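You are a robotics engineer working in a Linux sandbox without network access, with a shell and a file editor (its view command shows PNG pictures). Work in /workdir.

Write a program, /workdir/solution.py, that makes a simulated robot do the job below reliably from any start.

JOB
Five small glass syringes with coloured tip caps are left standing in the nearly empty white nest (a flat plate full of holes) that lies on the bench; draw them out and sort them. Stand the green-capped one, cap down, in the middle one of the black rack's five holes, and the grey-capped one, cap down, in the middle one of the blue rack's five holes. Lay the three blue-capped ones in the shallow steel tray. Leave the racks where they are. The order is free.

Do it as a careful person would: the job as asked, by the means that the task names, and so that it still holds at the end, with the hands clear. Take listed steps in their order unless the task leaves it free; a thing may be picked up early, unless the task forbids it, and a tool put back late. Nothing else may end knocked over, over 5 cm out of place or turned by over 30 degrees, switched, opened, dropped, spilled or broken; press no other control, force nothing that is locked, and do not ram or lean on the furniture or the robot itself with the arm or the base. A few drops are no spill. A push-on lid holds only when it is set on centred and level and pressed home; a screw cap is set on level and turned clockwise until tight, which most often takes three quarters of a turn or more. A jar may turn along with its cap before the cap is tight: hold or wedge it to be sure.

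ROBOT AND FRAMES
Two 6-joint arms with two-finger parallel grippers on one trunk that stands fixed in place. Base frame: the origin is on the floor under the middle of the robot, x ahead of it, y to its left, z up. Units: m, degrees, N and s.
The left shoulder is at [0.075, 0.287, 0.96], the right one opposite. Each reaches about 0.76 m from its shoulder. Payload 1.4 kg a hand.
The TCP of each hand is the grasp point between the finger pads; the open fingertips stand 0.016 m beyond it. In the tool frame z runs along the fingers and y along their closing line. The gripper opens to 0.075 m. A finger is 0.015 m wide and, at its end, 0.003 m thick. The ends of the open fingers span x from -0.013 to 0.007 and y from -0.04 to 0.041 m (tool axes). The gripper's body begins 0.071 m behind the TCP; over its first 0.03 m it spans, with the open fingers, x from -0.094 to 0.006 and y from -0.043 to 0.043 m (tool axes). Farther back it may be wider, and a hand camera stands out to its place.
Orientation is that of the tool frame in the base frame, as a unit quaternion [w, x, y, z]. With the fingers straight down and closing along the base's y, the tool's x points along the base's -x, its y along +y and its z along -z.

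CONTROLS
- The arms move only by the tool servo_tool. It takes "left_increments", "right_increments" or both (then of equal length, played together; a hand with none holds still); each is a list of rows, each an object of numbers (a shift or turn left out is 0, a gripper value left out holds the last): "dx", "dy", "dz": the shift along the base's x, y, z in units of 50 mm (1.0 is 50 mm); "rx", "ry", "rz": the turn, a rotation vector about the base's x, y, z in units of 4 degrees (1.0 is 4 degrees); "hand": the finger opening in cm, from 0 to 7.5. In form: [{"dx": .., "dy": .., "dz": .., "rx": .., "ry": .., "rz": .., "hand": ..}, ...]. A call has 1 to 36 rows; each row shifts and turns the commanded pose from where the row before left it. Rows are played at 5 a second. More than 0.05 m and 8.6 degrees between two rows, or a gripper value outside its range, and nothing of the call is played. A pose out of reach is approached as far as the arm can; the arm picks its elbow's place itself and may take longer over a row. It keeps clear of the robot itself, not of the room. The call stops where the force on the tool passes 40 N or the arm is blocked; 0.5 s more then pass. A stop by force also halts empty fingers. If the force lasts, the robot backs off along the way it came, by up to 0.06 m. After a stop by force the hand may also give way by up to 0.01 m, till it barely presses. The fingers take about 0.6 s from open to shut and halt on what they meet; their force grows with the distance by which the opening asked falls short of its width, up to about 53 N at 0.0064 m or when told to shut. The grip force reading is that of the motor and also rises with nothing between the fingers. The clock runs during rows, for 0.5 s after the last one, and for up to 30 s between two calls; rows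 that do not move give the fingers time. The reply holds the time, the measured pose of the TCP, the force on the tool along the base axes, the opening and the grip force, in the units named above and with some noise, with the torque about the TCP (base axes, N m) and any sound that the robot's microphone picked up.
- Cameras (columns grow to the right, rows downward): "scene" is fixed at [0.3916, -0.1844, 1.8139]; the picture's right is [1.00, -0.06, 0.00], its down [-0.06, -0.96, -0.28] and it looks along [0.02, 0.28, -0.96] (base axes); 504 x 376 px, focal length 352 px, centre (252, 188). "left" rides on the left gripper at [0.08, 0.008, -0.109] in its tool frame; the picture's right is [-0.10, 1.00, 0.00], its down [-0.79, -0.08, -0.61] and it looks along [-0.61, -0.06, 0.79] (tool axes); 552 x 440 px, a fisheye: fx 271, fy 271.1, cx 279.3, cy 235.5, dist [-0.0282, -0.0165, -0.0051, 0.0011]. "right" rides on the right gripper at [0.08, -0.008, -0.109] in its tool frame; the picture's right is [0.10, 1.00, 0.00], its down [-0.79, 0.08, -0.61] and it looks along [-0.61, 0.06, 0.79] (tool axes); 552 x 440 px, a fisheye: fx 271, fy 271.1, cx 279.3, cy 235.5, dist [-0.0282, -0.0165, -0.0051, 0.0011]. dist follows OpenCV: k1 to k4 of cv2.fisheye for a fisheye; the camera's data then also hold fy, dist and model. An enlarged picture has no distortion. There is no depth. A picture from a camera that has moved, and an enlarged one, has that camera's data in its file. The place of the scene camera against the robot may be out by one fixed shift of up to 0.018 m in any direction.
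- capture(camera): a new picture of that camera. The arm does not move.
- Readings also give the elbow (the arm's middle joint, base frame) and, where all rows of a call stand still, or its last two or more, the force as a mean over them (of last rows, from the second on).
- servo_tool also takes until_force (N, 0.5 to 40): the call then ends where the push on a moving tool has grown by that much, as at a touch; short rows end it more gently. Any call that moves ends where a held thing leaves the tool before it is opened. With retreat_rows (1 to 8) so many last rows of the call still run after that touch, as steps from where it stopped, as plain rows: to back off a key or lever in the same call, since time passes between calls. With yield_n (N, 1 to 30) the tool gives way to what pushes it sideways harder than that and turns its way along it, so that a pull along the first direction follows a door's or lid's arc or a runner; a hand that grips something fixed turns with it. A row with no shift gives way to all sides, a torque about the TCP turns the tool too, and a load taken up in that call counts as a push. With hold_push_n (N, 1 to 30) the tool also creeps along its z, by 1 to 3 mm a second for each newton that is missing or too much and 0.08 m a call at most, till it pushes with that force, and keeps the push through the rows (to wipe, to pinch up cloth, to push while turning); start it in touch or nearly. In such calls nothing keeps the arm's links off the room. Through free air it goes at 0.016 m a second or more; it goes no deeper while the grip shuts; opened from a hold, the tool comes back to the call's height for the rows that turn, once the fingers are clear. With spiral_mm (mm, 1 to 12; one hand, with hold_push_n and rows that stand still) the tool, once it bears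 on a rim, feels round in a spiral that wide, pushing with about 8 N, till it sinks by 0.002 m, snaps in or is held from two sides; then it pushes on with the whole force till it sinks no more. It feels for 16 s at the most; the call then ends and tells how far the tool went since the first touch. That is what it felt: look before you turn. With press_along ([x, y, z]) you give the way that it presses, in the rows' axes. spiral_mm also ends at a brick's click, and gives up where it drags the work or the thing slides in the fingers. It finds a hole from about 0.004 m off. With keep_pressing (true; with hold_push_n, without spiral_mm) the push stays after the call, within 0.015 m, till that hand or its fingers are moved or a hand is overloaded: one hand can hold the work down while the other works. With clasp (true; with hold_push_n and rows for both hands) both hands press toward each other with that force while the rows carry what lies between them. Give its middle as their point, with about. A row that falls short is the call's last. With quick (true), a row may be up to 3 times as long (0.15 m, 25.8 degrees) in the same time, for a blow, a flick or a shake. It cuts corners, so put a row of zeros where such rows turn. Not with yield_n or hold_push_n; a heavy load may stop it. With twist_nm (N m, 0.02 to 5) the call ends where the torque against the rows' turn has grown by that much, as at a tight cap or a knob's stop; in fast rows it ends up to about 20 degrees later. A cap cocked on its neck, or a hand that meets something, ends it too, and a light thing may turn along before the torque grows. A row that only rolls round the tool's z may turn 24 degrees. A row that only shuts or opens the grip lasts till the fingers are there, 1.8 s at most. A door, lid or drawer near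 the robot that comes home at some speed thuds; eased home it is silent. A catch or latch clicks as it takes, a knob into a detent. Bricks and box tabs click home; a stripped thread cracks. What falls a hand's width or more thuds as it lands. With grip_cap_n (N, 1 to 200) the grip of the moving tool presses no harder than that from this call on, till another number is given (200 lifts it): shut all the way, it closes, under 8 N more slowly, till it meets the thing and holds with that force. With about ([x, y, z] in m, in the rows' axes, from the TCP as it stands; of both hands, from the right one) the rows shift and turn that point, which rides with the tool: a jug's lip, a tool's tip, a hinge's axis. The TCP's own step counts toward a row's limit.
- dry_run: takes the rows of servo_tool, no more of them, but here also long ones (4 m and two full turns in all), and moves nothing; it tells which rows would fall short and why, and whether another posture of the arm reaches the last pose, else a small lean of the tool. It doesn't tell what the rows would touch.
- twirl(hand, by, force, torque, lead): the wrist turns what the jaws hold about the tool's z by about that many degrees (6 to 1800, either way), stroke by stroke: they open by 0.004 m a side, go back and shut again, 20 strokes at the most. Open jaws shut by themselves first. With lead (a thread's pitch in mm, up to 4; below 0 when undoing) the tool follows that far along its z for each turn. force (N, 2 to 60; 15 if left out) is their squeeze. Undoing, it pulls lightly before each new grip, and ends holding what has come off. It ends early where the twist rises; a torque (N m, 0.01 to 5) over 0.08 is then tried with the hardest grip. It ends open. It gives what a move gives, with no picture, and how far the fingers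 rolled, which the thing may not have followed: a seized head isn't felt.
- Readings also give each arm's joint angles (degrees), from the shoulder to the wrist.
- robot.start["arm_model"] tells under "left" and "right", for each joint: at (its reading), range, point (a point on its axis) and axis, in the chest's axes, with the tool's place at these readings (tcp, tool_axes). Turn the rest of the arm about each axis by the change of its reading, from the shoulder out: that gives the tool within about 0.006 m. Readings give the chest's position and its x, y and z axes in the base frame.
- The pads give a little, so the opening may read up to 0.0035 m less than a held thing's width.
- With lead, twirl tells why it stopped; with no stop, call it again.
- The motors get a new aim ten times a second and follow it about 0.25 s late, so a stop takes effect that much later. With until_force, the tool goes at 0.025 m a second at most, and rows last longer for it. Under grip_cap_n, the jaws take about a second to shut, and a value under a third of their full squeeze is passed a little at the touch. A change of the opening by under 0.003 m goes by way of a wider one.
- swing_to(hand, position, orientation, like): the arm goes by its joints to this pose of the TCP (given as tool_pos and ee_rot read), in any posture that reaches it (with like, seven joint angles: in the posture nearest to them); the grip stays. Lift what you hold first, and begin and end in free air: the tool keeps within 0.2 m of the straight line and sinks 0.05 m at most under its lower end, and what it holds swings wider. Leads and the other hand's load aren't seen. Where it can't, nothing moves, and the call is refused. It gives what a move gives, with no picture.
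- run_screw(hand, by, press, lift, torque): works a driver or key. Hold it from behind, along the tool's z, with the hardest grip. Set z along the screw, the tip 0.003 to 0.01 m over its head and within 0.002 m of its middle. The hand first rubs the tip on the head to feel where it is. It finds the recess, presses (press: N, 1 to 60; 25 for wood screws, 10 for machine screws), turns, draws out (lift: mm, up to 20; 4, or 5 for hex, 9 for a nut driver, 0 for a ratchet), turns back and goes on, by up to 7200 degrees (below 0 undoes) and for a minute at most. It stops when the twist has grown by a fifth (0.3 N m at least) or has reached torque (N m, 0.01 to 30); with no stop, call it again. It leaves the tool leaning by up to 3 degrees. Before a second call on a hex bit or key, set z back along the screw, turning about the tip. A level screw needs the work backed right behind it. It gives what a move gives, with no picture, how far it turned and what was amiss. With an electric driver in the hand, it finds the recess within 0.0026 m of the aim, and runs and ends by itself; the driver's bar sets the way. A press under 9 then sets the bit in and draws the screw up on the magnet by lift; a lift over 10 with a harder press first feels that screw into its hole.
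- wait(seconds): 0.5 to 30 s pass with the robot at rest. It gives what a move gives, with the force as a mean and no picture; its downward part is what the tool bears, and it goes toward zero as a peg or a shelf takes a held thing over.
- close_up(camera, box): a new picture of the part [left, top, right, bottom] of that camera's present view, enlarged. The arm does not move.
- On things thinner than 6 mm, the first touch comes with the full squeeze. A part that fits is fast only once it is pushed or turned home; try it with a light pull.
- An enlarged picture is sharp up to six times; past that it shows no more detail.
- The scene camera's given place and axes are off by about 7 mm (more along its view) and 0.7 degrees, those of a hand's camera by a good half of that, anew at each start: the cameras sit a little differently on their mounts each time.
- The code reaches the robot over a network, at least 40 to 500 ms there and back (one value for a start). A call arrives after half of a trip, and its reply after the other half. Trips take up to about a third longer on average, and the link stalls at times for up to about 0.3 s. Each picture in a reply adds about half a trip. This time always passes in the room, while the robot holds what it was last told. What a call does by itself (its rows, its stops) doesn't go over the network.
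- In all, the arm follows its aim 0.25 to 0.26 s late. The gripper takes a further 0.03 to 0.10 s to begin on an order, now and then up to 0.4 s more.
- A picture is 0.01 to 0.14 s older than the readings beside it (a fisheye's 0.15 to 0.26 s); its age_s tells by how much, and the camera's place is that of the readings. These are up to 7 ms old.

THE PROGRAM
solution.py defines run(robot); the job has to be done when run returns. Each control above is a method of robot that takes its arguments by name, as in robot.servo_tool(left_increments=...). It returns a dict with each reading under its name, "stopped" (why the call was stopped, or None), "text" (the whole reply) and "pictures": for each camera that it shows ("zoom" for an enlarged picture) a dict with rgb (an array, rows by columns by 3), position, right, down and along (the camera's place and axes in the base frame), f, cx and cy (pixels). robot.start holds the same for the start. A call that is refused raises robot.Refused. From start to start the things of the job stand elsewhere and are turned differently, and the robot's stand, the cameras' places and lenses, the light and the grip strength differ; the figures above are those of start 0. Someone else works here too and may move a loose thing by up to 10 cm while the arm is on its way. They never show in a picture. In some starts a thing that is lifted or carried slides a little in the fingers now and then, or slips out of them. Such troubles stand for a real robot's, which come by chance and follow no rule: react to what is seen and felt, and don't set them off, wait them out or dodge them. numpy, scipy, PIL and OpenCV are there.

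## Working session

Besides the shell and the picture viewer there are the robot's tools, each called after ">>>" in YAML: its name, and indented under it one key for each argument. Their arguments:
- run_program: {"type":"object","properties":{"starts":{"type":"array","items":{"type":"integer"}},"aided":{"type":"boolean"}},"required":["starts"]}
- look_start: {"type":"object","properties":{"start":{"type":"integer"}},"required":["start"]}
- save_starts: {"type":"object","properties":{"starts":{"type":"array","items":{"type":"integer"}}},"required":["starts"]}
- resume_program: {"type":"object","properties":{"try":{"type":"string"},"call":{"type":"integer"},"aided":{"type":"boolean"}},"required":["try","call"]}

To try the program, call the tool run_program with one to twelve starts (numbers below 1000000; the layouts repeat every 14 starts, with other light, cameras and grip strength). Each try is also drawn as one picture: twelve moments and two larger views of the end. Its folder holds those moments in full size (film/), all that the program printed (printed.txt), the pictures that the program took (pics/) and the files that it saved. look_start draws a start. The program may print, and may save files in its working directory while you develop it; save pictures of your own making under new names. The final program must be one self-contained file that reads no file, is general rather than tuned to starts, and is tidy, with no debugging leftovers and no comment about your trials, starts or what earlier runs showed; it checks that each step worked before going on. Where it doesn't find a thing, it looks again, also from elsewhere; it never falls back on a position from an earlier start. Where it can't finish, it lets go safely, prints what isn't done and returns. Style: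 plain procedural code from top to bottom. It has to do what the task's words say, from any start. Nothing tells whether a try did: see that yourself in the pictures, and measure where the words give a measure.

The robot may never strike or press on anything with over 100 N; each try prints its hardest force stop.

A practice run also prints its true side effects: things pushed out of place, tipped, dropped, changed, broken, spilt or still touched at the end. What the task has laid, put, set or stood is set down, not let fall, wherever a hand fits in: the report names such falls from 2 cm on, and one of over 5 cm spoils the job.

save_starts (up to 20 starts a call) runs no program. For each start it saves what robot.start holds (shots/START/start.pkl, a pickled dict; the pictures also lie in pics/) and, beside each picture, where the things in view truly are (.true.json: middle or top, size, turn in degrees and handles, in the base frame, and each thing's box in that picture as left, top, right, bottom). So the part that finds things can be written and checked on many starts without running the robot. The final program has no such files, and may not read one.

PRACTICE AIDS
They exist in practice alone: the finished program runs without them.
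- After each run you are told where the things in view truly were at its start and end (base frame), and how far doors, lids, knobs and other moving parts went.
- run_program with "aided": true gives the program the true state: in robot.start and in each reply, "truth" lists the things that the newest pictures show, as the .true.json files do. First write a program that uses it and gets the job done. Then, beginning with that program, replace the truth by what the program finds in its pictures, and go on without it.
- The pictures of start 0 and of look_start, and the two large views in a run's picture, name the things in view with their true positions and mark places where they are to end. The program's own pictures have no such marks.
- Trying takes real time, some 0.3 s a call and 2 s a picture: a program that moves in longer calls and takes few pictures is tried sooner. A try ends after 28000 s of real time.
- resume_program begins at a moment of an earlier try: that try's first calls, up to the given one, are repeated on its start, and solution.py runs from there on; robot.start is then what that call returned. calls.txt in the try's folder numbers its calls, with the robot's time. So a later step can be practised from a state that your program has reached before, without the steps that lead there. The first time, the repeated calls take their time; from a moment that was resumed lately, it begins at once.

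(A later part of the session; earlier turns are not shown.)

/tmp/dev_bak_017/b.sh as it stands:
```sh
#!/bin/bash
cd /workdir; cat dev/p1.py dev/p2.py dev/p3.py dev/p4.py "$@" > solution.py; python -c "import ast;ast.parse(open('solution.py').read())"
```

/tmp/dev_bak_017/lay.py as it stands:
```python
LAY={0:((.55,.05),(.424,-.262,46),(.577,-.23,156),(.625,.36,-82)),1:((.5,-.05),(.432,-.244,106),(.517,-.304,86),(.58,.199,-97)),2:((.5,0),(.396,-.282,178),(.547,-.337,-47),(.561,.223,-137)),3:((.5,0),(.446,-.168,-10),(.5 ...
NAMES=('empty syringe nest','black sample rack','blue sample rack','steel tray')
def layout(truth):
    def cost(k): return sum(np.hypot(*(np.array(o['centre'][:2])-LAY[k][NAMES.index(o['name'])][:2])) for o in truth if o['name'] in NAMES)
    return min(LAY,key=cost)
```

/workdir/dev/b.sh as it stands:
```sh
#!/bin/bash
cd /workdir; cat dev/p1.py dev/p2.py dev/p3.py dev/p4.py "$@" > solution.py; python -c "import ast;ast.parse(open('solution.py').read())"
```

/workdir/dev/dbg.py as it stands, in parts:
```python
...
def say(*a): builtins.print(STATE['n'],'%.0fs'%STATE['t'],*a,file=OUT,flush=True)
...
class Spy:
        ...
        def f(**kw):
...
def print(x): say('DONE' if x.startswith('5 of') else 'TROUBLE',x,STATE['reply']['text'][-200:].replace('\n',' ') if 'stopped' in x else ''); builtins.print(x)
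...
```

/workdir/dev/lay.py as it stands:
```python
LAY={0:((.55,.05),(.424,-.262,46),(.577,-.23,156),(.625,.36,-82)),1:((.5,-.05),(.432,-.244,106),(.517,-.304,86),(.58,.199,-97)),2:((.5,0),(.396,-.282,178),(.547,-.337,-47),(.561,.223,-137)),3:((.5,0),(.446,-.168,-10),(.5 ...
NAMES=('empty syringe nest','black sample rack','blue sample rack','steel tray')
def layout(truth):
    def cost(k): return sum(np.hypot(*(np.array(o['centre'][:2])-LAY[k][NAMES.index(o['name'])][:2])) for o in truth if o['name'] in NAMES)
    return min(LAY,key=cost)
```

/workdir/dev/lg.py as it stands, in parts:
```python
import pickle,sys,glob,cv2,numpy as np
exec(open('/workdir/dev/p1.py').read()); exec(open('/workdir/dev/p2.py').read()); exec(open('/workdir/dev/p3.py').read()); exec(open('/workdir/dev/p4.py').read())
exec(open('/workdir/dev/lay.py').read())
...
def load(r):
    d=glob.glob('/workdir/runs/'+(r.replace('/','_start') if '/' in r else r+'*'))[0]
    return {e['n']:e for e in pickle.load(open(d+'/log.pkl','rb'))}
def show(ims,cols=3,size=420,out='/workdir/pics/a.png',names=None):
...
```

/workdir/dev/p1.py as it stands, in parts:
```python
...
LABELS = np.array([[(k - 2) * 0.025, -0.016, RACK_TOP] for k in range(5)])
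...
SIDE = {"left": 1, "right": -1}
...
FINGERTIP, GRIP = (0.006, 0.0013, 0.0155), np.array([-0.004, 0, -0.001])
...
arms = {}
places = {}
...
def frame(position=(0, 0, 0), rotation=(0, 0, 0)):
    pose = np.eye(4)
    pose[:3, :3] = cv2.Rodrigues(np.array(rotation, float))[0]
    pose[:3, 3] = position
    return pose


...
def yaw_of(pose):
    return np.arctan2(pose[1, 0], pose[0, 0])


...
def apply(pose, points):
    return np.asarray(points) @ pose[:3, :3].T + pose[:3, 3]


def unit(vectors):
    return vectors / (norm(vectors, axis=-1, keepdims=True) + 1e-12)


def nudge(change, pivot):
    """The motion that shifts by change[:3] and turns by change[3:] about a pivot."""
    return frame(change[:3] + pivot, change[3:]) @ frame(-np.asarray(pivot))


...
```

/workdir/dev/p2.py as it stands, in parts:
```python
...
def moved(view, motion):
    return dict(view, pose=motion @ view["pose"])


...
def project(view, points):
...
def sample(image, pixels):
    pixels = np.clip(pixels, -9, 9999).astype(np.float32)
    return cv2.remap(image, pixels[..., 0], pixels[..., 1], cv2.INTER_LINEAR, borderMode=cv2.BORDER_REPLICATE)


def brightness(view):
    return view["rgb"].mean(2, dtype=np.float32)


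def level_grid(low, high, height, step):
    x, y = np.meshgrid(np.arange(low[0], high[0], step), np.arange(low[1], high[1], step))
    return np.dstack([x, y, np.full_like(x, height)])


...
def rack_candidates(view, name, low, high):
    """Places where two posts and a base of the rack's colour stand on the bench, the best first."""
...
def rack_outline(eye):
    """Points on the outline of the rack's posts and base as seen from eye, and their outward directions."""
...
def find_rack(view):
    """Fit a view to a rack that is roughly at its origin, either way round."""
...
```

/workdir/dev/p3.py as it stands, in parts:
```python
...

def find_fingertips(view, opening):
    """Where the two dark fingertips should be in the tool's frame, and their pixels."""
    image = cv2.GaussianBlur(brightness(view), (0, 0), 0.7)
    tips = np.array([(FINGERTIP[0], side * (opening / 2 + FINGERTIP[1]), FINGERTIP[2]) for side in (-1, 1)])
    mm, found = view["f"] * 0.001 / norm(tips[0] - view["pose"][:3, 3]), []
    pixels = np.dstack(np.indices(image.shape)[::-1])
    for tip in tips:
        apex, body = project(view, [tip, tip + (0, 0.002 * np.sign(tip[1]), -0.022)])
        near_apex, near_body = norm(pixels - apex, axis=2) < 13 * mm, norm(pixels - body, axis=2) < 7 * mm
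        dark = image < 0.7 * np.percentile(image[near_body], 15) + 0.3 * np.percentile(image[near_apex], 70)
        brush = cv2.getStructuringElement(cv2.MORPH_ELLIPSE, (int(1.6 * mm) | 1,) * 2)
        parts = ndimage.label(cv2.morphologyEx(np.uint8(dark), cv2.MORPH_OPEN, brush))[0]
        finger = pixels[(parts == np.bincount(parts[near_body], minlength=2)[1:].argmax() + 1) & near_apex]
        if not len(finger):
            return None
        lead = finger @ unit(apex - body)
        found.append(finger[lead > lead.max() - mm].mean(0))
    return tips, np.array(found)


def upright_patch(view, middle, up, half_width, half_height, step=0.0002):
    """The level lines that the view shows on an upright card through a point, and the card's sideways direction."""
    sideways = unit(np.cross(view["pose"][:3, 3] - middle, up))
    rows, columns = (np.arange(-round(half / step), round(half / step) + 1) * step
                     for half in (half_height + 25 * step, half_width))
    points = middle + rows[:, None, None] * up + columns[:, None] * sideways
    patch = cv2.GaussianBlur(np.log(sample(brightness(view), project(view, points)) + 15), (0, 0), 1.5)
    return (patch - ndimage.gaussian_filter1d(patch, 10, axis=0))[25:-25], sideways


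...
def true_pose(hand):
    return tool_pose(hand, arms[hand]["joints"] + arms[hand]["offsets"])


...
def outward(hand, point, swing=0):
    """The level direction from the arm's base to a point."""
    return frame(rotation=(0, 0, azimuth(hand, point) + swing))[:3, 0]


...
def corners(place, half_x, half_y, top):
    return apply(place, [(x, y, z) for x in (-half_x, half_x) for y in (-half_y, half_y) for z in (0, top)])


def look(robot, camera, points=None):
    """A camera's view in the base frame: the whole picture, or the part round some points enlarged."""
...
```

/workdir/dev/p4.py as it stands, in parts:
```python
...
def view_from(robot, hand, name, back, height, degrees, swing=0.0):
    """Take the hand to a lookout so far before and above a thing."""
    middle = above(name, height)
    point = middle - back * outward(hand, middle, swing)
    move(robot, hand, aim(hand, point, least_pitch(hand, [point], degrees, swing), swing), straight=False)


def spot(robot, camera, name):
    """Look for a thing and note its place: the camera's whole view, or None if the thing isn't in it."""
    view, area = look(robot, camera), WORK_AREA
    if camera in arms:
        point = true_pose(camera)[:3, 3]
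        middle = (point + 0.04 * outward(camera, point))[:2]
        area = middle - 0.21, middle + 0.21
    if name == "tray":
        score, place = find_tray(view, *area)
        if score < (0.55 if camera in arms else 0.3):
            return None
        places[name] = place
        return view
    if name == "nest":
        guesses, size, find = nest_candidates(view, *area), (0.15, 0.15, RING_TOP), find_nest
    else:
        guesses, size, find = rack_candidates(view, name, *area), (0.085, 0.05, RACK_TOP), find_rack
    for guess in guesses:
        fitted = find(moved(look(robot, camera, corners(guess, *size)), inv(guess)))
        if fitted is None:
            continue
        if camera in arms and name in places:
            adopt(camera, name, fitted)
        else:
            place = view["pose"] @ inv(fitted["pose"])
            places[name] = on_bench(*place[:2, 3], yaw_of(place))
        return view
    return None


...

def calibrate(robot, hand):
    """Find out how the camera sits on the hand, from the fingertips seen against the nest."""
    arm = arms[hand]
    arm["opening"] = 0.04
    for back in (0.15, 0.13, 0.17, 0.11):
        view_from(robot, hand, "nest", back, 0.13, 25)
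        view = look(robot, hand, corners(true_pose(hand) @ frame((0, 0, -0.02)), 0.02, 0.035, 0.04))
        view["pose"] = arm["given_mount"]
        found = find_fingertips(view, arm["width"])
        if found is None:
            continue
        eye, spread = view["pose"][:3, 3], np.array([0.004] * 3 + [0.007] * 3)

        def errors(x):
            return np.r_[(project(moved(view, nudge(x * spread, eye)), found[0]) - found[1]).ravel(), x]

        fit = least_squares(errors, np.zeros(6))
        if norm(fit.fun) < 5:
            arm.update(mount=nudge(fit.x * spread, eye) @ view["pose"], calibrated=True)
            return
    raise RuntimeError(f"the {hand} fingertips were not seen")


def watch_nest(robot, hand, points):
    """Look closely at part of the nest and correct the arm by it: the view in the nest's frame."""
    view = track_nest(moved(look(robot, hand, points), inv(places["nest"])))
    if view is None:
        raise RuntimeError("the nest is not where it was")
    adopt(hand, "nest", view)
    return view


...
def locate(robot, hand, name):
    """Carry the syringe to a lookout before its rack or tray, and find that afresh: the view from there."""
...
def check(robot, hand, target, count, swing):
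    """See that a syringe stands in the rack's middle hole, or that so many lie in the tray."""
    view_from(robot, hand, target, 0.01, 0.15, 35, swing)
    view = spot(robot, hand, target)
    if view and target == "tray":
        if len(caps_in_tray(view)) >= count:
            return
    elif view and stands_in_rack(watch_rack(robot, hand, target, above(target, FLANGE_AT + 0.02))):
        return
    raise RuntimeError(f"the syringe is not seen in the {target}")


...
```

View /workdir/pics/a.png

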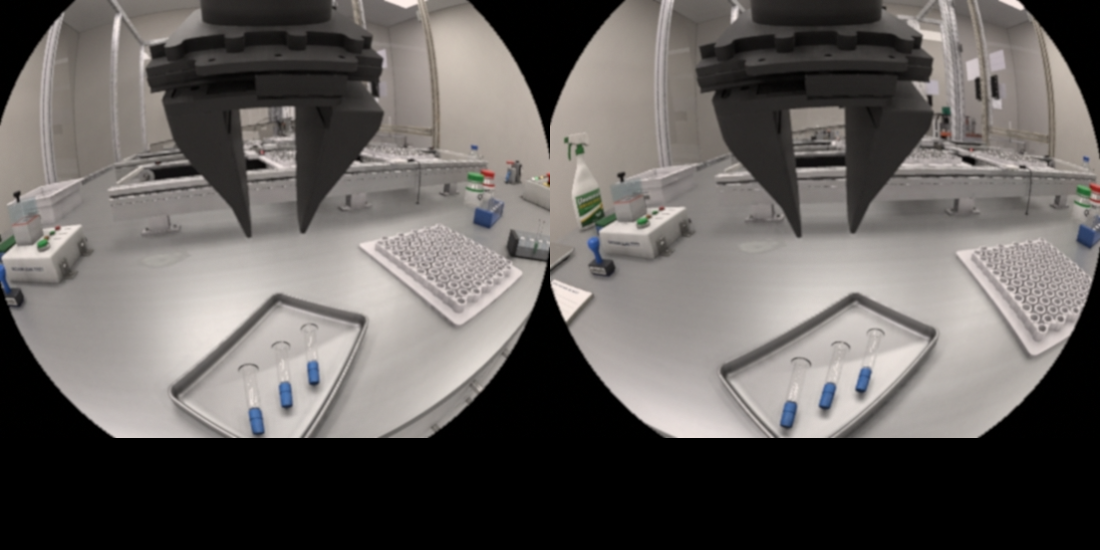

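```bash
cd /workdir; sed -n 168,175p runs/018_start14/calls.txt | cut -c1-260; python - <<'EOF'
def sub(f,a,b):
    s=open(f).read(); assert s.count(a)==1,(f,a,s.count(a)); open(f,'w').write(s.replace(a,b))
def between(f,a,b,new):
    s=open(f).read(); i=s.index(a); j=s.index(b,i) if b else len(s); open(f,'w').write(s[:i]+new+s[j:])
between('dev/p3.py','def find_fingertips(','def upright_patch(','''def find_fingertips(view, tips):
    """The pixels of the two dark fingertips, which the view may misplace by up to 20 mm; None if one is missing."""
    image = cv2.GaussianBlur(brightness(view), (0, 0), 0.7)
    mm, found = view["f"] * 0.001 / norm(tips[0] - view["pose"][:3, 3]), []
    apexes, bodies = project(view, tips), project(view, tips + np.sign(tips) * (0, 0.002, -0.022))
    spines = apexes + np.linspace(0.15, 1, 8)[:, None, None] * (bodies - apexes)
    between = spines + 0.2 * (spines[:, ::-1] - spines)
    round_tips = apexes + 4 * mm * np.array([(-1, 0), (-0.7, -0.7), (0, -1), (0.7, -0.7), (1, 0)])[:, None]
    shifts = mm * level_grid((-20, -20), (20, 20), 0, 0.5)[..., :2].reshape(-1, 1, 2)
    on, beside, beyond = (sample(np.log(image + 15), points.reshape(-1, 2) + shifts).mean(1)
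                          for points in (spines, between, round_tips))
    shift = shifts[(beside + beyond - 2 * on).argmax()]
    pixels = np.dstack(np.indices(image.shape)[::-1])
    for apex, body in zip(apexes + shift, bodies + shift):
        near_apex, near_body = norm(pixels - apex, axis=2) < 8 * mm, norm(pixels - body, axis=2) < 7 * mm
        if not (near_apex.any() and near_body.any()):
            return None
        dark = image < 0.7 * np.percentile(image[near_body], 15) + 0.3 * np.percentile(image[near_apex], 70)
        brush = cv2.getStructuringElement(cv2.MORPH_ELLIPSE, (int(1.6 * mm) | 1,) * 2)
        parts = ndimage.label(cv2.morphologyEx(np.uint8(dark), cv2.MORPH_OPEN, brush))[0]
        finger = pixels[(parts == np.bincount(parts[near_body], minlength=2)[1:].argmax() + 1) & near_apex]
        if not len(finger):
            return None
        lead = finger @ unit(apex - body)
        found.append(finger[lead > lead.max() - mm].mean(0))
    return np.array(found)


def fit_mount(view, opening):
    """The camera's pose on the hand that explains where a view shows the fingertips, or None."""
    tips = np.array([(FINGERTIP[0], side * (opening / 2 + FINGERTIP[1]), FINGERTIP[2]) for side in (-1, 1)])
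    pixels, eye, spread = find_fingertips(view, tips), view["pose"][:3, 3], np.array([0.004] * 3 + [0.007] * 3)
    if pixels is None:
        return None
    fit = least_squares(lambda x: np.r_[(project(moved(view, nudge(x * spread, eye)), tips) - pixels).ravel(), x],
                        np.zeros(6))
    return nudge(fit.x * spread, eye) @ view["pose"] if norm(fit.fun) < 6.5 else None


''')
between('dev/p4.py','def calibrate(','def watch_nest(','''def calibrate(robot, hand):
    """Find out how the camera sits on the hand, from two views of the fingertips that agree."""
    arm, mounts = arms[hand], []
    arm["opening"] = 0.04
    for back, swing in ((0.15, 0), (0.135, 0), (0.17, 0), (0.11, 0), (0.14, 0.3), (0.14, -0.3)):
        view_from(robot, hand, "nest", back, 0.13, 25, swing)
        view = look(robot, hand, corners(true_pose(hand) @ frame((0, 0, -0.02)), 0.02, 0.04, 0.04))
        mount = fit_mount(dict(view, pose=arm["given_mount"]), arm["width"])
        if mount is None:
            continue
        if any(norm((mount @ inv(other))[:3, 3]) < 0.0015 for other in mounts):
            arm.update(mount=mount, calibrated=True)
            return
        mounts.append(mount)
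    raise RuntimeError(f"the {hand} fingertips were not seen")


''')
sub('dev/p4.py','view_from(robot, hand, target, 0.01, 0.15, 35, swing)','view_from(robot, hand, target, 0.04, 0.15, 35, swing)')
sub('dev/p4.py','(0.55 if camera in arms','(0.5 if camera in arms')
EOF
cat > dev/t_cal.py <<'EOF'
__name__='x'
exec(open('/workdir/dev/lg.py').read())
import os
if not os.path.exists('/workdir/dev/cal.pkl'):
    D=[]
    for d in sorted(glob.glob('/workdir/runs/01[5-8]_*')):
        L=pickle.load(open(d+'/log.pkl','rb')); c=0
        for e in L:
            if e['hand'] in SIDE and e['view'].get('model')!='fisheye' and e['arm']['opening']==.04 and not e['arm']['calibrated'] and c<7:
                last=[x for x in L if x['hand']==e['hand']][-1]['arm']; c+=1
                D.append((os.path.basename(d),e['hand'],dict(e['view'],pose=e['arm']['given_mount']),e['arm']['width'],last['mount'] if last['calibrated'] else None))
    pickle.dump(D,open('/workdir/dev/cal.pkl','wb'))
D=pickle.load(open('/workdir/dev/cal.pkl','rb')); rng=np.random.default_rng(0); E=[];W=[]
for d,h,v,w,old in D:
    m=fit_mount(v,w)
    if m is None: print('none',d,h); continue
    if old is None: print(d,h,(apply(v['pose']@inv(m),FINGERTIP)*1000).round(1))
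    else: E.append(norm((m@inv(old))[:3,3])*1000)
    tips = np.array([(FINGERTIP[0], side * (w / 2 + FINGERTIP[1]), FINGERTIP[2]) for side in (-1, 1)])
    p0=find_fingertips(v,tips)
    for k in range(3):
        p=find_fingertips(dict(v,pose=frame(unit(rng.normal(size=3))*.016)@m),tips)
        W.append(99 if p is None else abs(p-p0).max())
print(len(E),np.sort(E)[::-1][:10]); print(len(W),np.sort(W)[::-1][:15])
EOF
time python dev/t_cal.py
```

```text
168 273.5 s servo_tool
169 273.7 s close_up
170 276.0 s servo_tool
171 276.2 s close_up
172 279.1 s servo_tool
173 279.3 s close_up
174 282.0 s servo_tool
175 283.7 s servo_tool
018_start15 left [-0.3 -7.8 13.5]
018_start15 left [-0.1 -7.7 13.3]
018_start15 left [-0.2 -7.8 13.4]
018_start15 left [-0.1 -7.7 13.3]
018_start15 left [ 0.  -7.8 13. ]
018_start15 left [ 0.3 -7.7 12.8]
67 [0.58 0.45 0.38 0.27 0.26 0.24 0.23 0.22 0.21 0.21]
219 [13.2   9.98  8.8   8.31  6.77  6.24  3.4   3.08  2.64  1.73  1.68  1.61  1.6   1.53  1.5 ]
real	0m49.643s
user	0m35.627s
sys	0m12.865s
```

```bash
cd /workdir
cat > dev/inj.py <<'EOF'

# ---- fault injection, by layout
FAULT={}
_spot=spot
def spot(robot,camera,name):
    if 'mode' not in FAULT:
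        _spot(robot,'scene','tray'); x,y=places.pop('tray')[:2,3]
        FAULT['mode']=min((np.hypot(x-a,y-b),m) for a,b,m in ((.625,.36,'blind'),(.58,.199,'moved'),(.42,.234,'moved2'),(.464,.293,'giveup'),(.518,.271,'blind')))[1]; say('NOTE mode',FAULT['mode'])
    if FAULT['mode']=='blind' and camera=='scene': return None
    r=_spot(robot,camera,name)
    if FAULT['mode'].startswith('moved') and camera=='scene' and name not in FAULT:
        FAULT[name]=1; s=1 if FAULT['mode']=='moved' else -1
        d={'nest':(-.06,.08),'black rack':(.08,.06),'blue rack':(-.1,0),'tray':(0,.1)}[name]
        places[name]=frame((s*d[0],s*d[1],0))@places[name]
    return r
_sir=stand_in_rack
def stand_in_rack(robot,hand,name):
    if FAULT['mode']=='giveup' and name=='black rack':
        locate(robot,hand,name); raise RuntimeError('injected')
    return _sir(robot,hand,name)
_wr=watch_rack
def watch_rack(robot,hand,name,points):
    FAULT['wr']=FAULT.get('wr',0)+1
    if FAULT['mode']=='moved2' and FAULT['wr']==4: raise RuntimeError('injected mid insertion')
    return _wr(robot,hand,name,points)
EOF
dev/b.sh dev/dbg.py dev/inj.py
```

```text
(no output)
```

>>> run_program:
  starts: [14,15,19,17,10]
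  aided: true

```text
start 14: the program ran to its end; ended at 448 s after 251 calls; force stops 0; side effects: none; picture: runs/019_start14/film.png
truly, at the start (base frame, m): green capped syringe middle [0.525, -0.028, 0.832], turned -90.0 degrees; black sample rack hole 3 top [0.424, -0.262, 0.805], turned 46.0 degrees; grey capped syringe middle [0.575, -0.011, 0.832], turned -90.0 degrees; blue sample rack hole 3 top [0.577, -0.23, 0.805], turned 156.0 degrees; blue capped syringe middle [0.525, 0.076, 0.832], turned -90.0 degrees; steel tray middle [0.625, 0.36, 0.809], turned -82.0 degrees; blue capped syringe middle [0.555, 0.093, 0.832], turned -90.0 degrees; blue capped syringe middle [0.585, 0.076, 0.832], turned -90.0 degrees; black sample rack middle [0.424, -0.262, 0.817], turned 46.0 degrees; empty syringe nest middle [0.55, 0.05, 0.808], turned -90.0 degrees; blue sample rack middle [0.577, -0.23, 0.817], turned 156.0 degrees
truly, at the end (base frame, m): green capped syringe middle [0.424, -0.262, 0.837], turned -111.0 degrees; black sample rack hole 3 top [0.424, -0.262, 0.805], turned 46.0 degrees; grey capped syringe middle [0.578, -0.23, 0.837], turned -103.0 degrees; blue sample rack hole 3 top [0.577, -0.23, 0.805], turned 156.0 degrees; blue capped syringe middle [0.622, 0.386, 0.81], turned -79.0 degrees; steel tray middle [0.625, 0.36, 0.809], turned -82.0 degrees; blue capped syringe middle [0.625, 0.364, 0.81], turned -84.0 degrees; blue capped syringe middle [0.64, 0.324, 0.81], turned -94.0 degrees; row lifter switch middle [0.462, -0.645, 0.888], turned to 45.0 degrees (shut -45.0, open 45.0); black sample rack middle [0.424, -0.262, 0.817], turned 46.0 degrees; batch record pad middle [0.46, 0.75, 0.804], turned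 -87.0 degrees
truly, parts that move: row lifter switch turns from -45 (shut) to 45 (open) degrees: 45 at the start, 45 to 45 on the way, 45 at the end; nest stops switch turns from -45 (shut) to 45 (open) degrees: -45 at the start, -45 to -45 on the way, -45 at the end; red emergency stop button slides from 0 (shut) to 7 (open) mm: 0 at the start, 0 to 0 on the way, 0 at the end; blue reset button slides from 0 (shut) to 4 (open) mm: -0 at the start, -0 to -0 on the way, -0 at the end; green start button slides from 0 (shut) to 4 (open) mm: -0 at the start, -0 to -0 on the way, -0 at the end; front belt switch turns from -50 (shut) to 50 (open) degrees: 0 at the start, 0 to 0 on the way, 0 at the end; leak tester lid turns from 0 (shut) to 105 (open) degrees: -0 at the start, -0 to -0 on the way, -0 at the end
search: the black rack was not found
search: the blue rack was not found
deliver: the nest is not where it was
deliver: the nest is not where it was
5 of 5 syringes are sorted.

start 15: the program ran to its end; ended at 383 s after 224 calls; force stops 0; side effects: none; picture: runs/019_start15/film.png
truly, at the start (base frame, m): green capped syringe middle [0.475, -0.128, 0.832], turned -90.0 degrees; black sample rack hole 3 top [0.432, -0.244, 0.805], turned 106.0 degrees; grey capped syringe middle [0.525, -0.111, 0.832], turned -90.0 degrees; blue sample rack hole 3 top [0.517, -0.304, 0.805], turned 86.0 degrees; blue capped syringe middle [0.475, -0.024, 0.832], turned -90.0 degrees; steel tray middle [0.58, 0.199, 0.809], turned -97.0 degrees; blue capped syringe middle [0.505, -0.007, 0.832], turned -90.0 degrees; blue capped syringe middle [0.535, -0.024, 0.832], turned -90.0 degrees; black sample rack middle [0.432, -0.244, 0.817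], turned 106.0 degrees; empty syringe nest middle [0.5, -0.05, 0.808], turned -90.0 degrees; blue sample rack middle [0.517, -0.304, 0.817], turned 86.0 degrees
truly, at the end (base frame, m): green capped syringe middle [0.431, -0.244, 0.837], turned -104.0 degrees; black sample rack hole 3 top [0.432, -0.244, 0.805], turned 106.0 degrees; grey capped syringe middle [0.517, -0.303, 0.837], turned -113.0 degrees; blue sample rack hole 3 top [0.517, -0.304, 0.805], turned 86.0 degrees; blue capped syringe middle [0.565, 0.143, 0.81], turned -103.0 degrees; steel tray middle [0.58, 0.199, 0.809], turned -97.0 degrees; blue capped syringe middle [0.575, 0.191, 0.81], turned -98.0 degrees; blue capped syringe middle [0.582, 0.222, 0.81], turned -95.0 degrees; batch record pad middle [0.41, 0.65, 0.804], turned -87.0 degrees; black sample rack middle [0.432, -0.244, 0.817], turned 106.0 degrees; blue sample rack middle [0.517, -0.304, 0.817], turned 86.0 degrees; pre-inked stamp middle [0.535, 0.62, 0.833], turned -84.0 degrees; green start button middle [0.63, 0.568, 0.86], slid to -0.0 (shut 0.0, open 0.004)
truly, parts that move: green start button slides from 0 (shut) to 4 (open) mm: -0 at the start, -0 to -0 on the way, -0 at the end; row lifter switch turns from -45 (shut) to 45 (open) degrees: 45 at the start, 45 to 45 on the way, 45 at the end; red emergency stop button slides from 0 (shut) to 7 (open) mm: 0 at the start, 0 to 0 on the way, 0 at the end
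deliver: the black rack is not where it was
5 of 5 syringes are sorted.

start 19: the program ran to its end; ended at 324 s after 202 calls; force stops 0; side effects: none; picture: runs/019_start19/film.png
truly, at the start (base frame, m): green capped syringe middle [0.475, -0.128, 0.832], turned -90.0 degrees; black sample rack hole 3 top [0.398, -0.25, 0.805], turned -139.0 degrees; grey capped syringe middle [0.525, -0.111, 0.832], turned -90.0 degrees; blue sample rack hole 3 top [0.581, -0.329, 0.805], turned -77.0 degrees; blue capped syringe middle [0.475, -0.024, 0.832], turned -90.0 degrees; steel tray middle [0.42, 0.234, 0.809], turned -45.0 degrees; blue capped syringe middle [0.505, -0.007, 0.832], turned -90.0 degrees; blue capped syringe middle [0.535, -0.024, 0.832], turned -90.0 degrees; black sample rack middle [0.398, -0.25, 0.817], turned -139.0 degrees; empty syringe nest middle [0.5, -0.05, 0.808], turned -90.0 degrees; blue sample rack middle [0.581, -0.329, 0.817], turned -77.0 degrees; green pot lid middle [0.675, -0.38, 0.879], turned -90.0 degrees; quality sample pot middle [0.675, -0.38, 0.841], turned -90.0 degrees
truly, at the end (base frame, m): green capped syringe middle [0.398, -0.25, 0.837], turned -103.0 degrees; black sample rack hole 3 top [0.398, -0.25, 0.805], turned -139.0 degrees; grey capped syringe middle [0.582, -0.329, 0.837], turned -115.0 degrees; blue sample rack hole 3 top [0.581, -0.329, 0.805], turned -77.0 degrees; blue capped syringe middle [0.409, 0.23, 0.81], turned -100.0 degrees; steel tray middle [0.42, 0.234, 0.809], turned -45.0 degrees; blue capped syringe middle [0.391, 0.259, 0.81], turned -82.0 degrees; blue capped syringe middle [0.422, 0.199, 0.81], turned -103.0 degrees; batch record pad middle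 [0.41, 0.65, 0.804], turned -87.0 degrees; black sample rack middle [0.398, -0.25, 0.817], turned -139.0 degrees; pre-inked stamp middle [0.535, 0.62, 0.833], turned -84.0 degrees; red emergency stop button middle [0.507, -0.745, 0.907], slid to 0.0 (shut 0.0, open 0.007); blue sample rack middle [0.581, -0.329, 0.817], turned -77.0 degrees; green start button middle [0.63, 0.568, 0.86], slid to -0.0 (shut 0.0, open 0.004)
truly, parts that move: green start button slides from 0 (shut) to 4 (open) mm: -0 at the start, -0 to -0 on the way, -0 at the end; row lifter switch turns from -45 (shut) to 45 (open) degrees: 45 at the start, 45 to 45 on the way, 45 at the end; red emergency stop button slides from 0 (shut) to 7 (open) mm: 0 at the start, 0 to 0 on the way, 0 at the end; nest stops switch turns from -45 (shut) to 45 (open) degrees: -45 at the start, -45 to -45 on the way, -45 at the end; check scale tare button slides from 0 (shut) to 2 (open) mm: -0 at the start, -0 to -0 on the way, -0 at the end; left cupboard door turns from 0 (shut) to 100 (open) degrees: 0 at the start, 0 to 0 on the way, 0 at the end; front conveyor belt slides from -1 (shut) to 1 (open) mm: 0 at the start, 0 to 0 on the way, 0 at the end
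deliver: injected mid insertion
5 of 5 syringes are sorted.

start 17: the program ran to its end; ended at 417 s after 217 calls; force stops 0; side effects: none; picture: runs/019_start17/film.png
truly, at the start (base frame, m): green capped syringe middle [0.475, -0.078, 0.832], turned -90.0 degrees; black sample rack hole 3 top [0.446, -0.168, 0.805], turned -10.0 degrees; grey capped syringe middle [0.525, -0.061, 0.832], turned -90.0 degrees; blue sample rack hole 3 top [0.549, -0.344, 0.805], turned -21.0 degrees; blue capped syringe middle [0.475, 0.026, 0.832], turned -90.0 degrees; steel tray middle [0.464, 0.293, 0.809], turned 125.0 degrees; blue capped syringe middle [0.505, 0.043, 0.832], turned -90.0 degrees; blue capped syringe middle [0.535, 0.026, 0.832], turned -90.0 degrees; black sample rack middle [0.446, -0.168, 0.817], turned -10.0 degrees; empty syringe nest middle [0.5, 0.0, 0.808], turned -90.0 degrees; blue sample rack middle [0.549, -0.344, 0.817], turned -21.0 degrees; green pot lid middle [0.675, -0.33, 0.879], turned -90.0 degrees
truly, at the end (base frame, m): green capped syringe middle [0.501, -0.442, 0.806], turned -111.0 degrees; black sample rack hole 3 top [0.446, -0.168, 0.805], turned -10.0 degrees; grey capped syringe middle [0.548, -0.345, 0.837], turned -123.0 degrees; blue sample rack hole 3 top [0.549, -0.344, 0.805], turned -21.0 degrees; blue capped syringe middle [0.472, 0.261, 0.81], turned -94.0 degrees; steel tray middle [0.464, 0.293, 0.809], turned 125.0 degrees; blue capped syringe middle [0.449, 0.304, 0.81], turned -91.0 degrees; blue capped syringe middle [0.43, 0.332, 0.81], turned -84.0 degrees; batch record pad middle [0.41, 0.7, 0.804], turned -87.0 degrees; blue sample rack middle [0.549, -0.344, 0.817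], turned -21.0 degrees; black sample rack middle [0.446, -0.168, 0.817], turned -10.0 degrees; pre-inked stamp middle [0.535, 0.67, 0.833], turned -84.0 degrees
truly, parts that move: row lifter switch turns from -45 (shut) to 45 (open) degrees: 45 at the start, 45 to 45 on the way, 45 at the end; red emergency stop button slides from 0 (shut) to 7 (open) mm: 0 at the start, 0 to 0 on the way, 0 at the end; nest stops switch turns from -45 (shut) to 45 (open) degrees: -45 at the start, -45 to -45 on the way, -45 at the end; blue reset button slides from 0 (shut) to 4 (open) mm: -0 at the start, -0 to -0 on the way, -0 at the end; top right drawer slides from 0 (shut) to 360 (open) mm: 0 at the start, 0 to 0 on the way, 0 at the end; green start button slides from 0 (shut) to 4 (open) mm: -0 at the start, -0 to -0 on the way, -0 at the end; leak tester lid turns from 0 (shut) to 105 (open) degrees: -0 at the start, -0 to -0 on the way, -0 at the end; left cupboard door turns from 0 (shut) to 100 (open) degrees: 0 at the start, 0 to 0 on the way, 0 at the end
deliver: injected
deliver: injected
deliver: injected
deliver: injected
Not done: a green-capped syringe is not in the black rack.
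4 of 5 syringes are sorted.

start 10: the program ran to its end; ended at 444 s after 268 calls; force stops 0; side effects: none; picture: runs/019_start10/film.png
truly, at the start (base frame, m): green capped syringe middle [0.575, -0.078, 0.832], turned -90.0 degrees; black sample rack hole 3 top [0.472, -0.291, 0.805], turned 144.0 degrees; grey capped syringe middle [0.625, -0.061, 0.832], turned -90.0 degrees; blue sample rack hole 3 top [0.658, -0.231, 0.805], turned -106.0 degrees; blue capped syringe middle [0.575, 0.026, 0.832], turned -90.0 degrees; steel tray middle [0.518, 0.271, 0.809], turned 82.0 degrees; blue capped syringe middle [0.605, 0.043, 0.832], turned -90.0 degrees; blue capped syringe middle [0.635, 0.026, 0.832], turned -90.0 degrees; black sample rack middle [0.472, -0.291, 0.817], turned 144.0 degrees; empty syringe nest middle [0.6, 0.0, 0.808], turned -90.0 degrees; blue sample rack middle [0.658, -0.231, 0.817], turned -106.0 degrees
truly, at the end (base frame, m): green capped syringe middle [0.471, -0.292, 0.837], turned -114.0 degrees; black sample rack hole 3 top [0.472, -0.291, 0.805], turned 144.0 degrees; grey capped syringe middle [0.656, -0.232, 0.837], turned -105.0 degrees; blue sample rack hole 3 top [0.658, -0.231, 0.805], turned -106.0 degrees; blue capped syringe middle [0.511, 0.288, 0.81], turned -90.0 degrees; steel tray middle [0.518, 0.271, 0.809], turned 82.0 degrees; blue capped syringe middle [0.504, 0.255, 0.81], turned -95.0 degrees; blue capped syringe middle [0.498, 0.219, 0.81], turned -100.0 degrees; black sample rack middle [0.472, -0.291, 0.817], turned 144.0 degrees; batch record pad middle [0.51, 0.7, 0.804], turned -87.0 degrees
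truly, parts that move: row lifter switch turns from -45 (shut) to 45 (open) degrees: 45 at the start, 45 to 45 on the way, 45 at the end; nest stops switch turns from -45 (shut) to 45 (open) degrees: -45 at the start, -45 to -45 on the way, -45 at the end; green start button slides from 0 (shut) to 4 (open) mm: -0 at the start, -0 to -0 on the way, -0 at the end; left cupboard door turns from 0 (shut) to 100 (open) degrees: 0 at the start, 0 to 0 on the way, 0 at the end
search: the black rack was not found
deliver: the nest is not where it was
let_go: a place is out of reach
deliver: the nest is not where it was
let_go: a place is out of reach
deliver: the nest is not where it was
5 of 5 syringes are sorted.
```

```bash
cd /workdir; for s in 14 10; do echo == $s; grep -v "  move\|held" runs/019_start$s/trace.txt | grep -B5 "TROUBLE\|SPOT" | cut -c1-150 | head -60; done; echo; grep -B8 -A3 TROUBLE runs/019_start15/trace.txt | cut -c1-170
```

```text
== 14
3 11s SPOT scene tray [627.5, 352.5] 100
3 11s NOTE mode blind
6 19s SPOT left nest [552.1, 43.5] 4
9 32s NOTE no black rack in left
11 37s NOTE no black rack in left
13 41s NOTE no black rack in left
13 41s TROUBLE search: the black rack was not found 
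16 52s NOTE no black rack in right
19 57s SPOT right black rack [433.9, -251.6] 44
23 70s NOTE no blue rack in left
25 76s NOTE no blue rack in left
27 81s NOTE no blue rack in left
27 81s TROUBLE search: the blue rack was not found 
30 91s NOTE no blue rack in right
33 96s SPOT right blue rack [587.6, -223.8] 155
36 108s NOTE no tray in left
38 112s NOTE no tray in left
40 116s SPOT left tray [641.6, 386.0] 100
--
54 139s   adopt nest tcp [515.  -23.5 888. ] off [ 0.1  0.   0.1  1.7  2.5 -4.5] place [537.3  56.3] 3.7
56 141s   adopt nest tcp [515.2 -24.1 861.8] off [ 0.1  0.   0.1  1.7  2.5 -4.5] place [537.4  56.6] 3.7
57 145s GRIP 0 0.0155 14.2
58 145s   adopt nest tcp [516.1 -23.9 858.7] off [ 0.1  0.   0.1  1.6  2.5 -4.5] place [537.4  56.8] 3.7
64 154s   adopt black rack tcp [ 403.5 -260.7  945.5] off [-0.3  0.1 -0.1  1.5  0.4 -0.6] place [ 420.3 -263.3] 44.7
64 154s SPOT right black rack [420.3, -263.3] 45
--
74 166s   adopt black rack tcp [ 417.7 -262.5  887.4] off [-0.3 -0.  -0.2  1.7  0.4 -0.4] place [ 420.3 -261.4] 44.7
76 169s   adopt black rack tcp [ 417.9 -261.7  874.5] off [-0.3  0.  -0.2  1.7  0.4 -0.4] place [ 420.7 -261.2] 44.7
78 171s   adopt black rack tcp [ 418.5 -262.2  865.1] off [-0.3 -0.  -0.2  1.8  0.4 -0.5] place [ 420.6 -261.8] 44.7
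79 173s GRIP 0.026 0.0261 0.1
84 178s   adopt black rack tcp [ 380.4 -266.3  950. ] off [-0.3  0.1 -0.1  1.5  0.4 -0.6] place [ 420.2 -262.9] 44.7
84 178s SPOT right black rack [420.2, -262.9] 45
--
102 207s   adopt nest tcp [561.6  -5.  855.6] off [ 0.2  0.2 -0.   1.7  2.1 -3.7] place [537.2  56.5] 3.3
104 209s   adopt nest tcp [563.3  -3.8 860.5] off [ 0.2  0.2 -0.   1.7  2.1 -3.7] place [537.3  56.5] 3.3
105 212s GRIP 0 0.0156 13.4
106 212s   adopt nest tcp [563.3  -3.5 860.7] off [ 0.2  0.2 -0.   1.7  2.1 -3.7] place [537.2  56.5] 3.3
112 221s   adopt blue rack tcp [ 556.7 -233.9  943.5] off [-0.1  0.1 -0.2  1.7  0.3 -0.5] place [ 573.3 -231.2] 155.5
112 221s SPOT right blue rack [573.3, -231.2] 156
--
130 241s   adopt blue rack tcp [ 568.8 -229.8  887.8] off [-0.2  0.  -0.2  1.9  0.1 -0.5] place [ 572.9 -229.7] 155.5
132 244s   adopt blue rack tcp [ 570.7 -229.5  875.2] off [-0.2  0.  -0.2  1.8  0.1 -0.5] place [ 572.9 -229.7] 155.5
134 246s   adopt blue rack tcp [ 570.  -229.7  865.5] off [-0.2  0.  -0.2  1.8  0.1 -0.5] place [ 572.9 -229.8] 155.5
135 248s GRIP 0.026 0.0266 0.0
140 254s   adopt blue rack tcp [ 533.4 -235.3  949.5] off [-0.1  0.1 -0.2  1.6  0.2 -0.5] place [ 573.7 -231.3] 155.5
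140 254s SPOT right blue rack [573.7, -231.3] 156
--
148 270s CAL left [ 6.8  4.3 17.9]
150 273s   adopt nest tcp [465.7  93.6 942. ] off [-0.1  0.1  0.2  2.5 -0.2  0.9] place [541.8  52.4] 3.4
151 273s   adopt nest tcp [465.3  93.6 942.1] off [-0.1  0.1  0.2  2.7 -0.3  1. ] place [541.3  52.5] 3.4
151 273s STOCK {63: 'blue', 66: 'blue', 75: 'blue'}
151 273s PLAN 66 [40.  0.]
153 277s TROUBLE deliver: the nest is not where it was 
154 279s GRIP 0.026 0.026 0.0
159 285s   adopt nest tcp [438.5   3.1 979. ] off [-0.   0.3  0.3  2.7 -0.1  1.2] place [535.5  53.9] 3.4
159 285s SPOT left nest [535.5, 53.9] 3
161 288s   adopt nest tcp [472.3  86.2 952.3] off [-0.1  0.1  0.3  2.6 -0.1  1.2] place [541.7  53.4] 3.4
162 288s   adopt nest tcp [471.8  86.2 951.8] off [-0.1  0.1  0.3  2.7 -0.2  1.2] place [541.2  53.2] 3.4
162 288s STOCK {63: 'blue', 66: 'blue', 75: 'blue'}
162 288s PLAN 66 [40.  0.]
== 10
3 10s SPOT scene tray [522.5, 272.5] 80
3 10s NOTE mode blind
7 18s SPOT left nest [610.4, -3.2] -4
12 31s NOTE no black rack in left
14 38s NOTE no black rack in left
16 43s NOTE no black rack in left
16 43s TROUBLE search: the black rack was not found 
19 53s NOTE no black rack in right
22 58s SPOT right black rack [479.3, -301.3] 144
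26 70s SPOT left blue rack [650.2, -237.4] -110
29 84s NOTE no tray in left
31 88s SPOT left tray [521.0, 280.0] 75
--
43 108s   adopt nest tcp [577.1 -76.3 884.6] off [-0.5 -0.  -0.  -0.6  0.5  4.4] place [611.4   0.8] -3.9
45 110s   adopt nest tcp [579.9 -74.7 862. ] off [-0.5 -0.  -0.  -0.6  0.4  4.4] place [611.5   1.3] -3.9
46 113s GRIP 0 0.0149 13.9
47 113s   adopt nest tcp [579.8 -74.7 858.3] off [-0.5 -0.  -0.  -0.6  0.4  4.4] place [611.5   1.7] -3.9
53 123s   adopt black rack tcp [ 447.  -299.1  943.9] off [-0.4 -0.2 -0.2 -0.5  2.5  1.7] place [ 478.6 -285.9] 144.0
53 123s SPOT right black rack [478.6, -285.9] 144
--
69 139s   adopt black rack tcp [ 475.5 -284.6  884.7] off [-0.5 -0.2 -0.2 -0.5  2.4  1.8] place [ 479.  -284.6] 144.0
71 141s   adopt black rack tcp [ 477.3 -284.9  872.7] off [-0.5 -0.3 -0.2 -0.4  2.4  1.8] place [ 478.8 -284.6] 144.0
73 143s   adopt black rack tcp [ 476.5 -284.8  863.3] off [-0.5 -0.3 -0.2 -0.4  2.4  1.8] place [ 479.  -284.6] 144.0
74 145s GRIP 0.026 0.0262 0.1
79 151s   adopt black rack tcp [ 438.4 -286.2  952.1] off [-0.4 -0.2 -0.2 -0.6  2.4  1.7] place [ 478.7 -286.4] 144.0
79 151s SPOT right black rack [478.7, -286.4] 144
--
83 158s   adopt nest tcp [554.2 -35.3 947.7] off [-0.8  0.1 -0.  -0.5  0.5  3.9] place [608.3  -1.1] -3.6
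83 158s STOCK {63: 'blue', 66: 'blue', 75: 'blue', 16: 'grey'}
83 158s PLAN 16 [37.  0.]
85 163s   adopt nest tcp [627.4 -66.2 893.7] off [-0.8 -0.1 -0.1 -0.7  0.5  3.7] place [610.   1.] -3.6
85 163s STOCK {63: 'blue', 66: 'blue', 75: 'blue', 16: 'grey'}
87 165s TROUBLE deliver: the nest is not where it was 
88 167s GRIP 0.026 0.0267 0.0
88 167s TROUBLE let_go: a place is out of reach 
92 170s   adopt nest tcp [439.5   1.  978. ] off [-0.7  0.2  0.  -0.7  0.3  3.8] place [607.   -7.2] -3.5
92 170s SPOT right nest [607.0, -7.2] -3
--
101 185s   adopt nest tcp [627.9 -59.8 889.9] off [-0.9 -0.  -0.1 -0.4  0.5  3.8] place [609.5   2.7] -3.5
103 188s   adopt nest tcp [627.7 -60.2 859.7] off [-0.9  0.  -0.  -0.5  0.6  3.7] place [610.    2.4] -3.5
104 190s GRIP 0 0.0155 13.2
105 190s   adopt nest tcp [628.8 -59.6 861.3] off [-0.9  0.  -0.  -0.5  0.6  3.7] place [610.1   2.3] -3.5
111 198s   adopt blue rack tcp [ 617.2 -240.2  943.7] off [-0.9 -0.   0.  -0.8  0.6  4.3] place [ 664.7 -236.5] -110.4
111 198s SPOT right blue rack [664.7, -236.5] -110
--
139 228s   adopt blue rack tcp [ 663.2 -231.9  874.9] off [-1.1 -0.1 -0.  -0.9  0.8  4.3] place [ 664.7 -231.8] -110.4
141 230s   adopt blue rack tcp [ 662.9 -232.2  871.5] off [-1.  -0.   0.  -0.9  0.8  4.3] place [ 664.3 -232.2] -110.4
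143 232s   adopt blue rack tcp [ 661.7 -232.5  866.8] off [-1.  -0.   0.  -0.9  0.8  4.3] place [ 664.4 -232.4] -110.4
144 235s GRIP 0.026 0.0253 0.0
149 240s   adopt blue rack tcp [ 623.3 -237.9  951.1] off [-1.  -0.1 -0.  -0.7  0.7  4.4] place [ 663.9 -235.3] -110.4
149 240s SPOT right blue rack [663.9, -235.3] -110
--
155 254s CAL left [ 3.3  3.6 20. ]
157 256s   adopt nest tcp [552.5  29.8 952.4] off [ 0.3  0.  -0.1 -1.3 -2.1 -1.4] place [605.5  -7. ] -3.4
158 256s   adopt nest tcp [552.   29.7 952.4] off [ 0.3  0.  -0.1 -1.2 -2.3 -1.4] place [604.6  -7.2] -3.4
158 256s STOCK {63: 'blue', 66: 'blue', 75: 'blue'}
158 256s PLAN 66 [44.  0.]
160 261s TROUBLE deliver: the nest is not where it was 
161 263s GRIP 0.026 0.0262 0.1
161 263s TROUBLE let_go: a place is out of reach 

29 59s   move r goal [ 463.9 -135.1  942. ] err [-0.9 -0.4  3.6] dq [-0.0, -0.52, -0.07, 0.36, 0.05, -0.19] w 0.0152
30 59s   held fl [-0. -0. -0.] tip [ 0.2 -0.3 -0.2] [0.81, 0.6] [([0.474, -0.128, 0.916], 0, 0.884)]
31 61s   move r goal [ 476.9 -195.9  941.9] err [2.5 1.3 1.7] dq [0.05, 0.45, -0.95, 0.41, 0.11, -0.01] w 0.0152
33 61s   adopt black rack tcp [ 429.6 -210.2  930.4] off [-0.1 -0.4  0.1 15.7 -2.9 -1.8] place [ 352.1 -274.4] 104.9
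33 61s SPOT right black rack [352.1, -274.4] 105
34 66s   move r goal [ 349.8 -274.6  941.9] err [-3.4  0.3 -1.8] dq [0.12, -0.68, 0.88, -0.16, -0.01, -0.03] w 0.0152
35 66s   held fl [-0. -0. -0.] tip [ 0.3 -0.4 -0.3] [0.56, 0.66] [] ('RACK', [0.7, 3.2, 80.1])
36 68s   move r goal [ 349.9 -274.6  909.9] err [-0.8 -0.4 -2.3] dq [-0.04, 0.57, -0.15, 0.28, -0.05, 0.03] w 0.0152
37 68s TROUBLE deliver: the black rack is not where it was 
38 71s   move r goal [ 349.4 -275.1  942. ] err [1.2 0.7 1.5] dq [0.05, -0.38, 0.18, -0.5, 0.09, 0.12] w 0.0152
39 74s   move r goal [440.   0. 980.] err [ 1.2  0.9 -0.4] dq [0.05, 0.52, -0.74, 0.39, -0.11, -0.19] w 0.0152
40 74s NOTE no black rack in right
```

```bash
cd /workdir; cat > dev/t_x.py <<'EOF'
__name__='x'
exec(open('/workdir/dev/lg.py').read())
L=load('019/15'); e=L[32]; arms['right']=e['arm']; tcp=true_pose('right')[:3,3]; m=(tcp+.04*outward('right',tcp))[:2]
g=rack_candidates(e['view'],'black rack',m-.21,m+.21); print([(p[:2,3],np.degrees(yaw_of(p))) for p in g])
z=L[33]['view']; f=find_rack(moved(z,inv(g[0]))); place=z['pose']@inv(f['pose']); print(place[:3,3],np.degrees(np.arccos(place[2,2])),np.degrees(yaw_of(place)))
im=z['rgb'].copy()
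for p in project(f,rack_outline(f['pose'][:3,3])[0]): cv2.circle(im,np.int32(p).tolist(),1,(255,0,0),-1)
for p in project(f,LABELS): cv2.circle(im,np.int32(p).tolist(),2,(0,255,0),-1)
show([e['view']['rgb'][::-1,::-1].copy(),im[::-1,::-1].copy()],2,600)
import re
O=[]
for t in glob.glob('/workdir/runs/01[5-8]_*/trace.txt'):
    O+=[np.array(x.split(),float) for x in re.findall(r'off \[(.*?)\]',open(t).read())]
print(abs(np.array(O)).max(0),np.array(O).std(0))
EOF
python dev/t_x.py
```

```text
[(array([ 0.43, -0.25]), np.float64(105.00000000000001)), (array([ 0.51, -0.3 ]), np.float64(0.0))]
[ 0.43 -0.25  0.8 ] 12.481718601791256 104.93262628272936
[1.1 0.8 0.5 4.4 2.7 4.4] [0.34 0.2  0.15 1.44 1.12 2.07]
```

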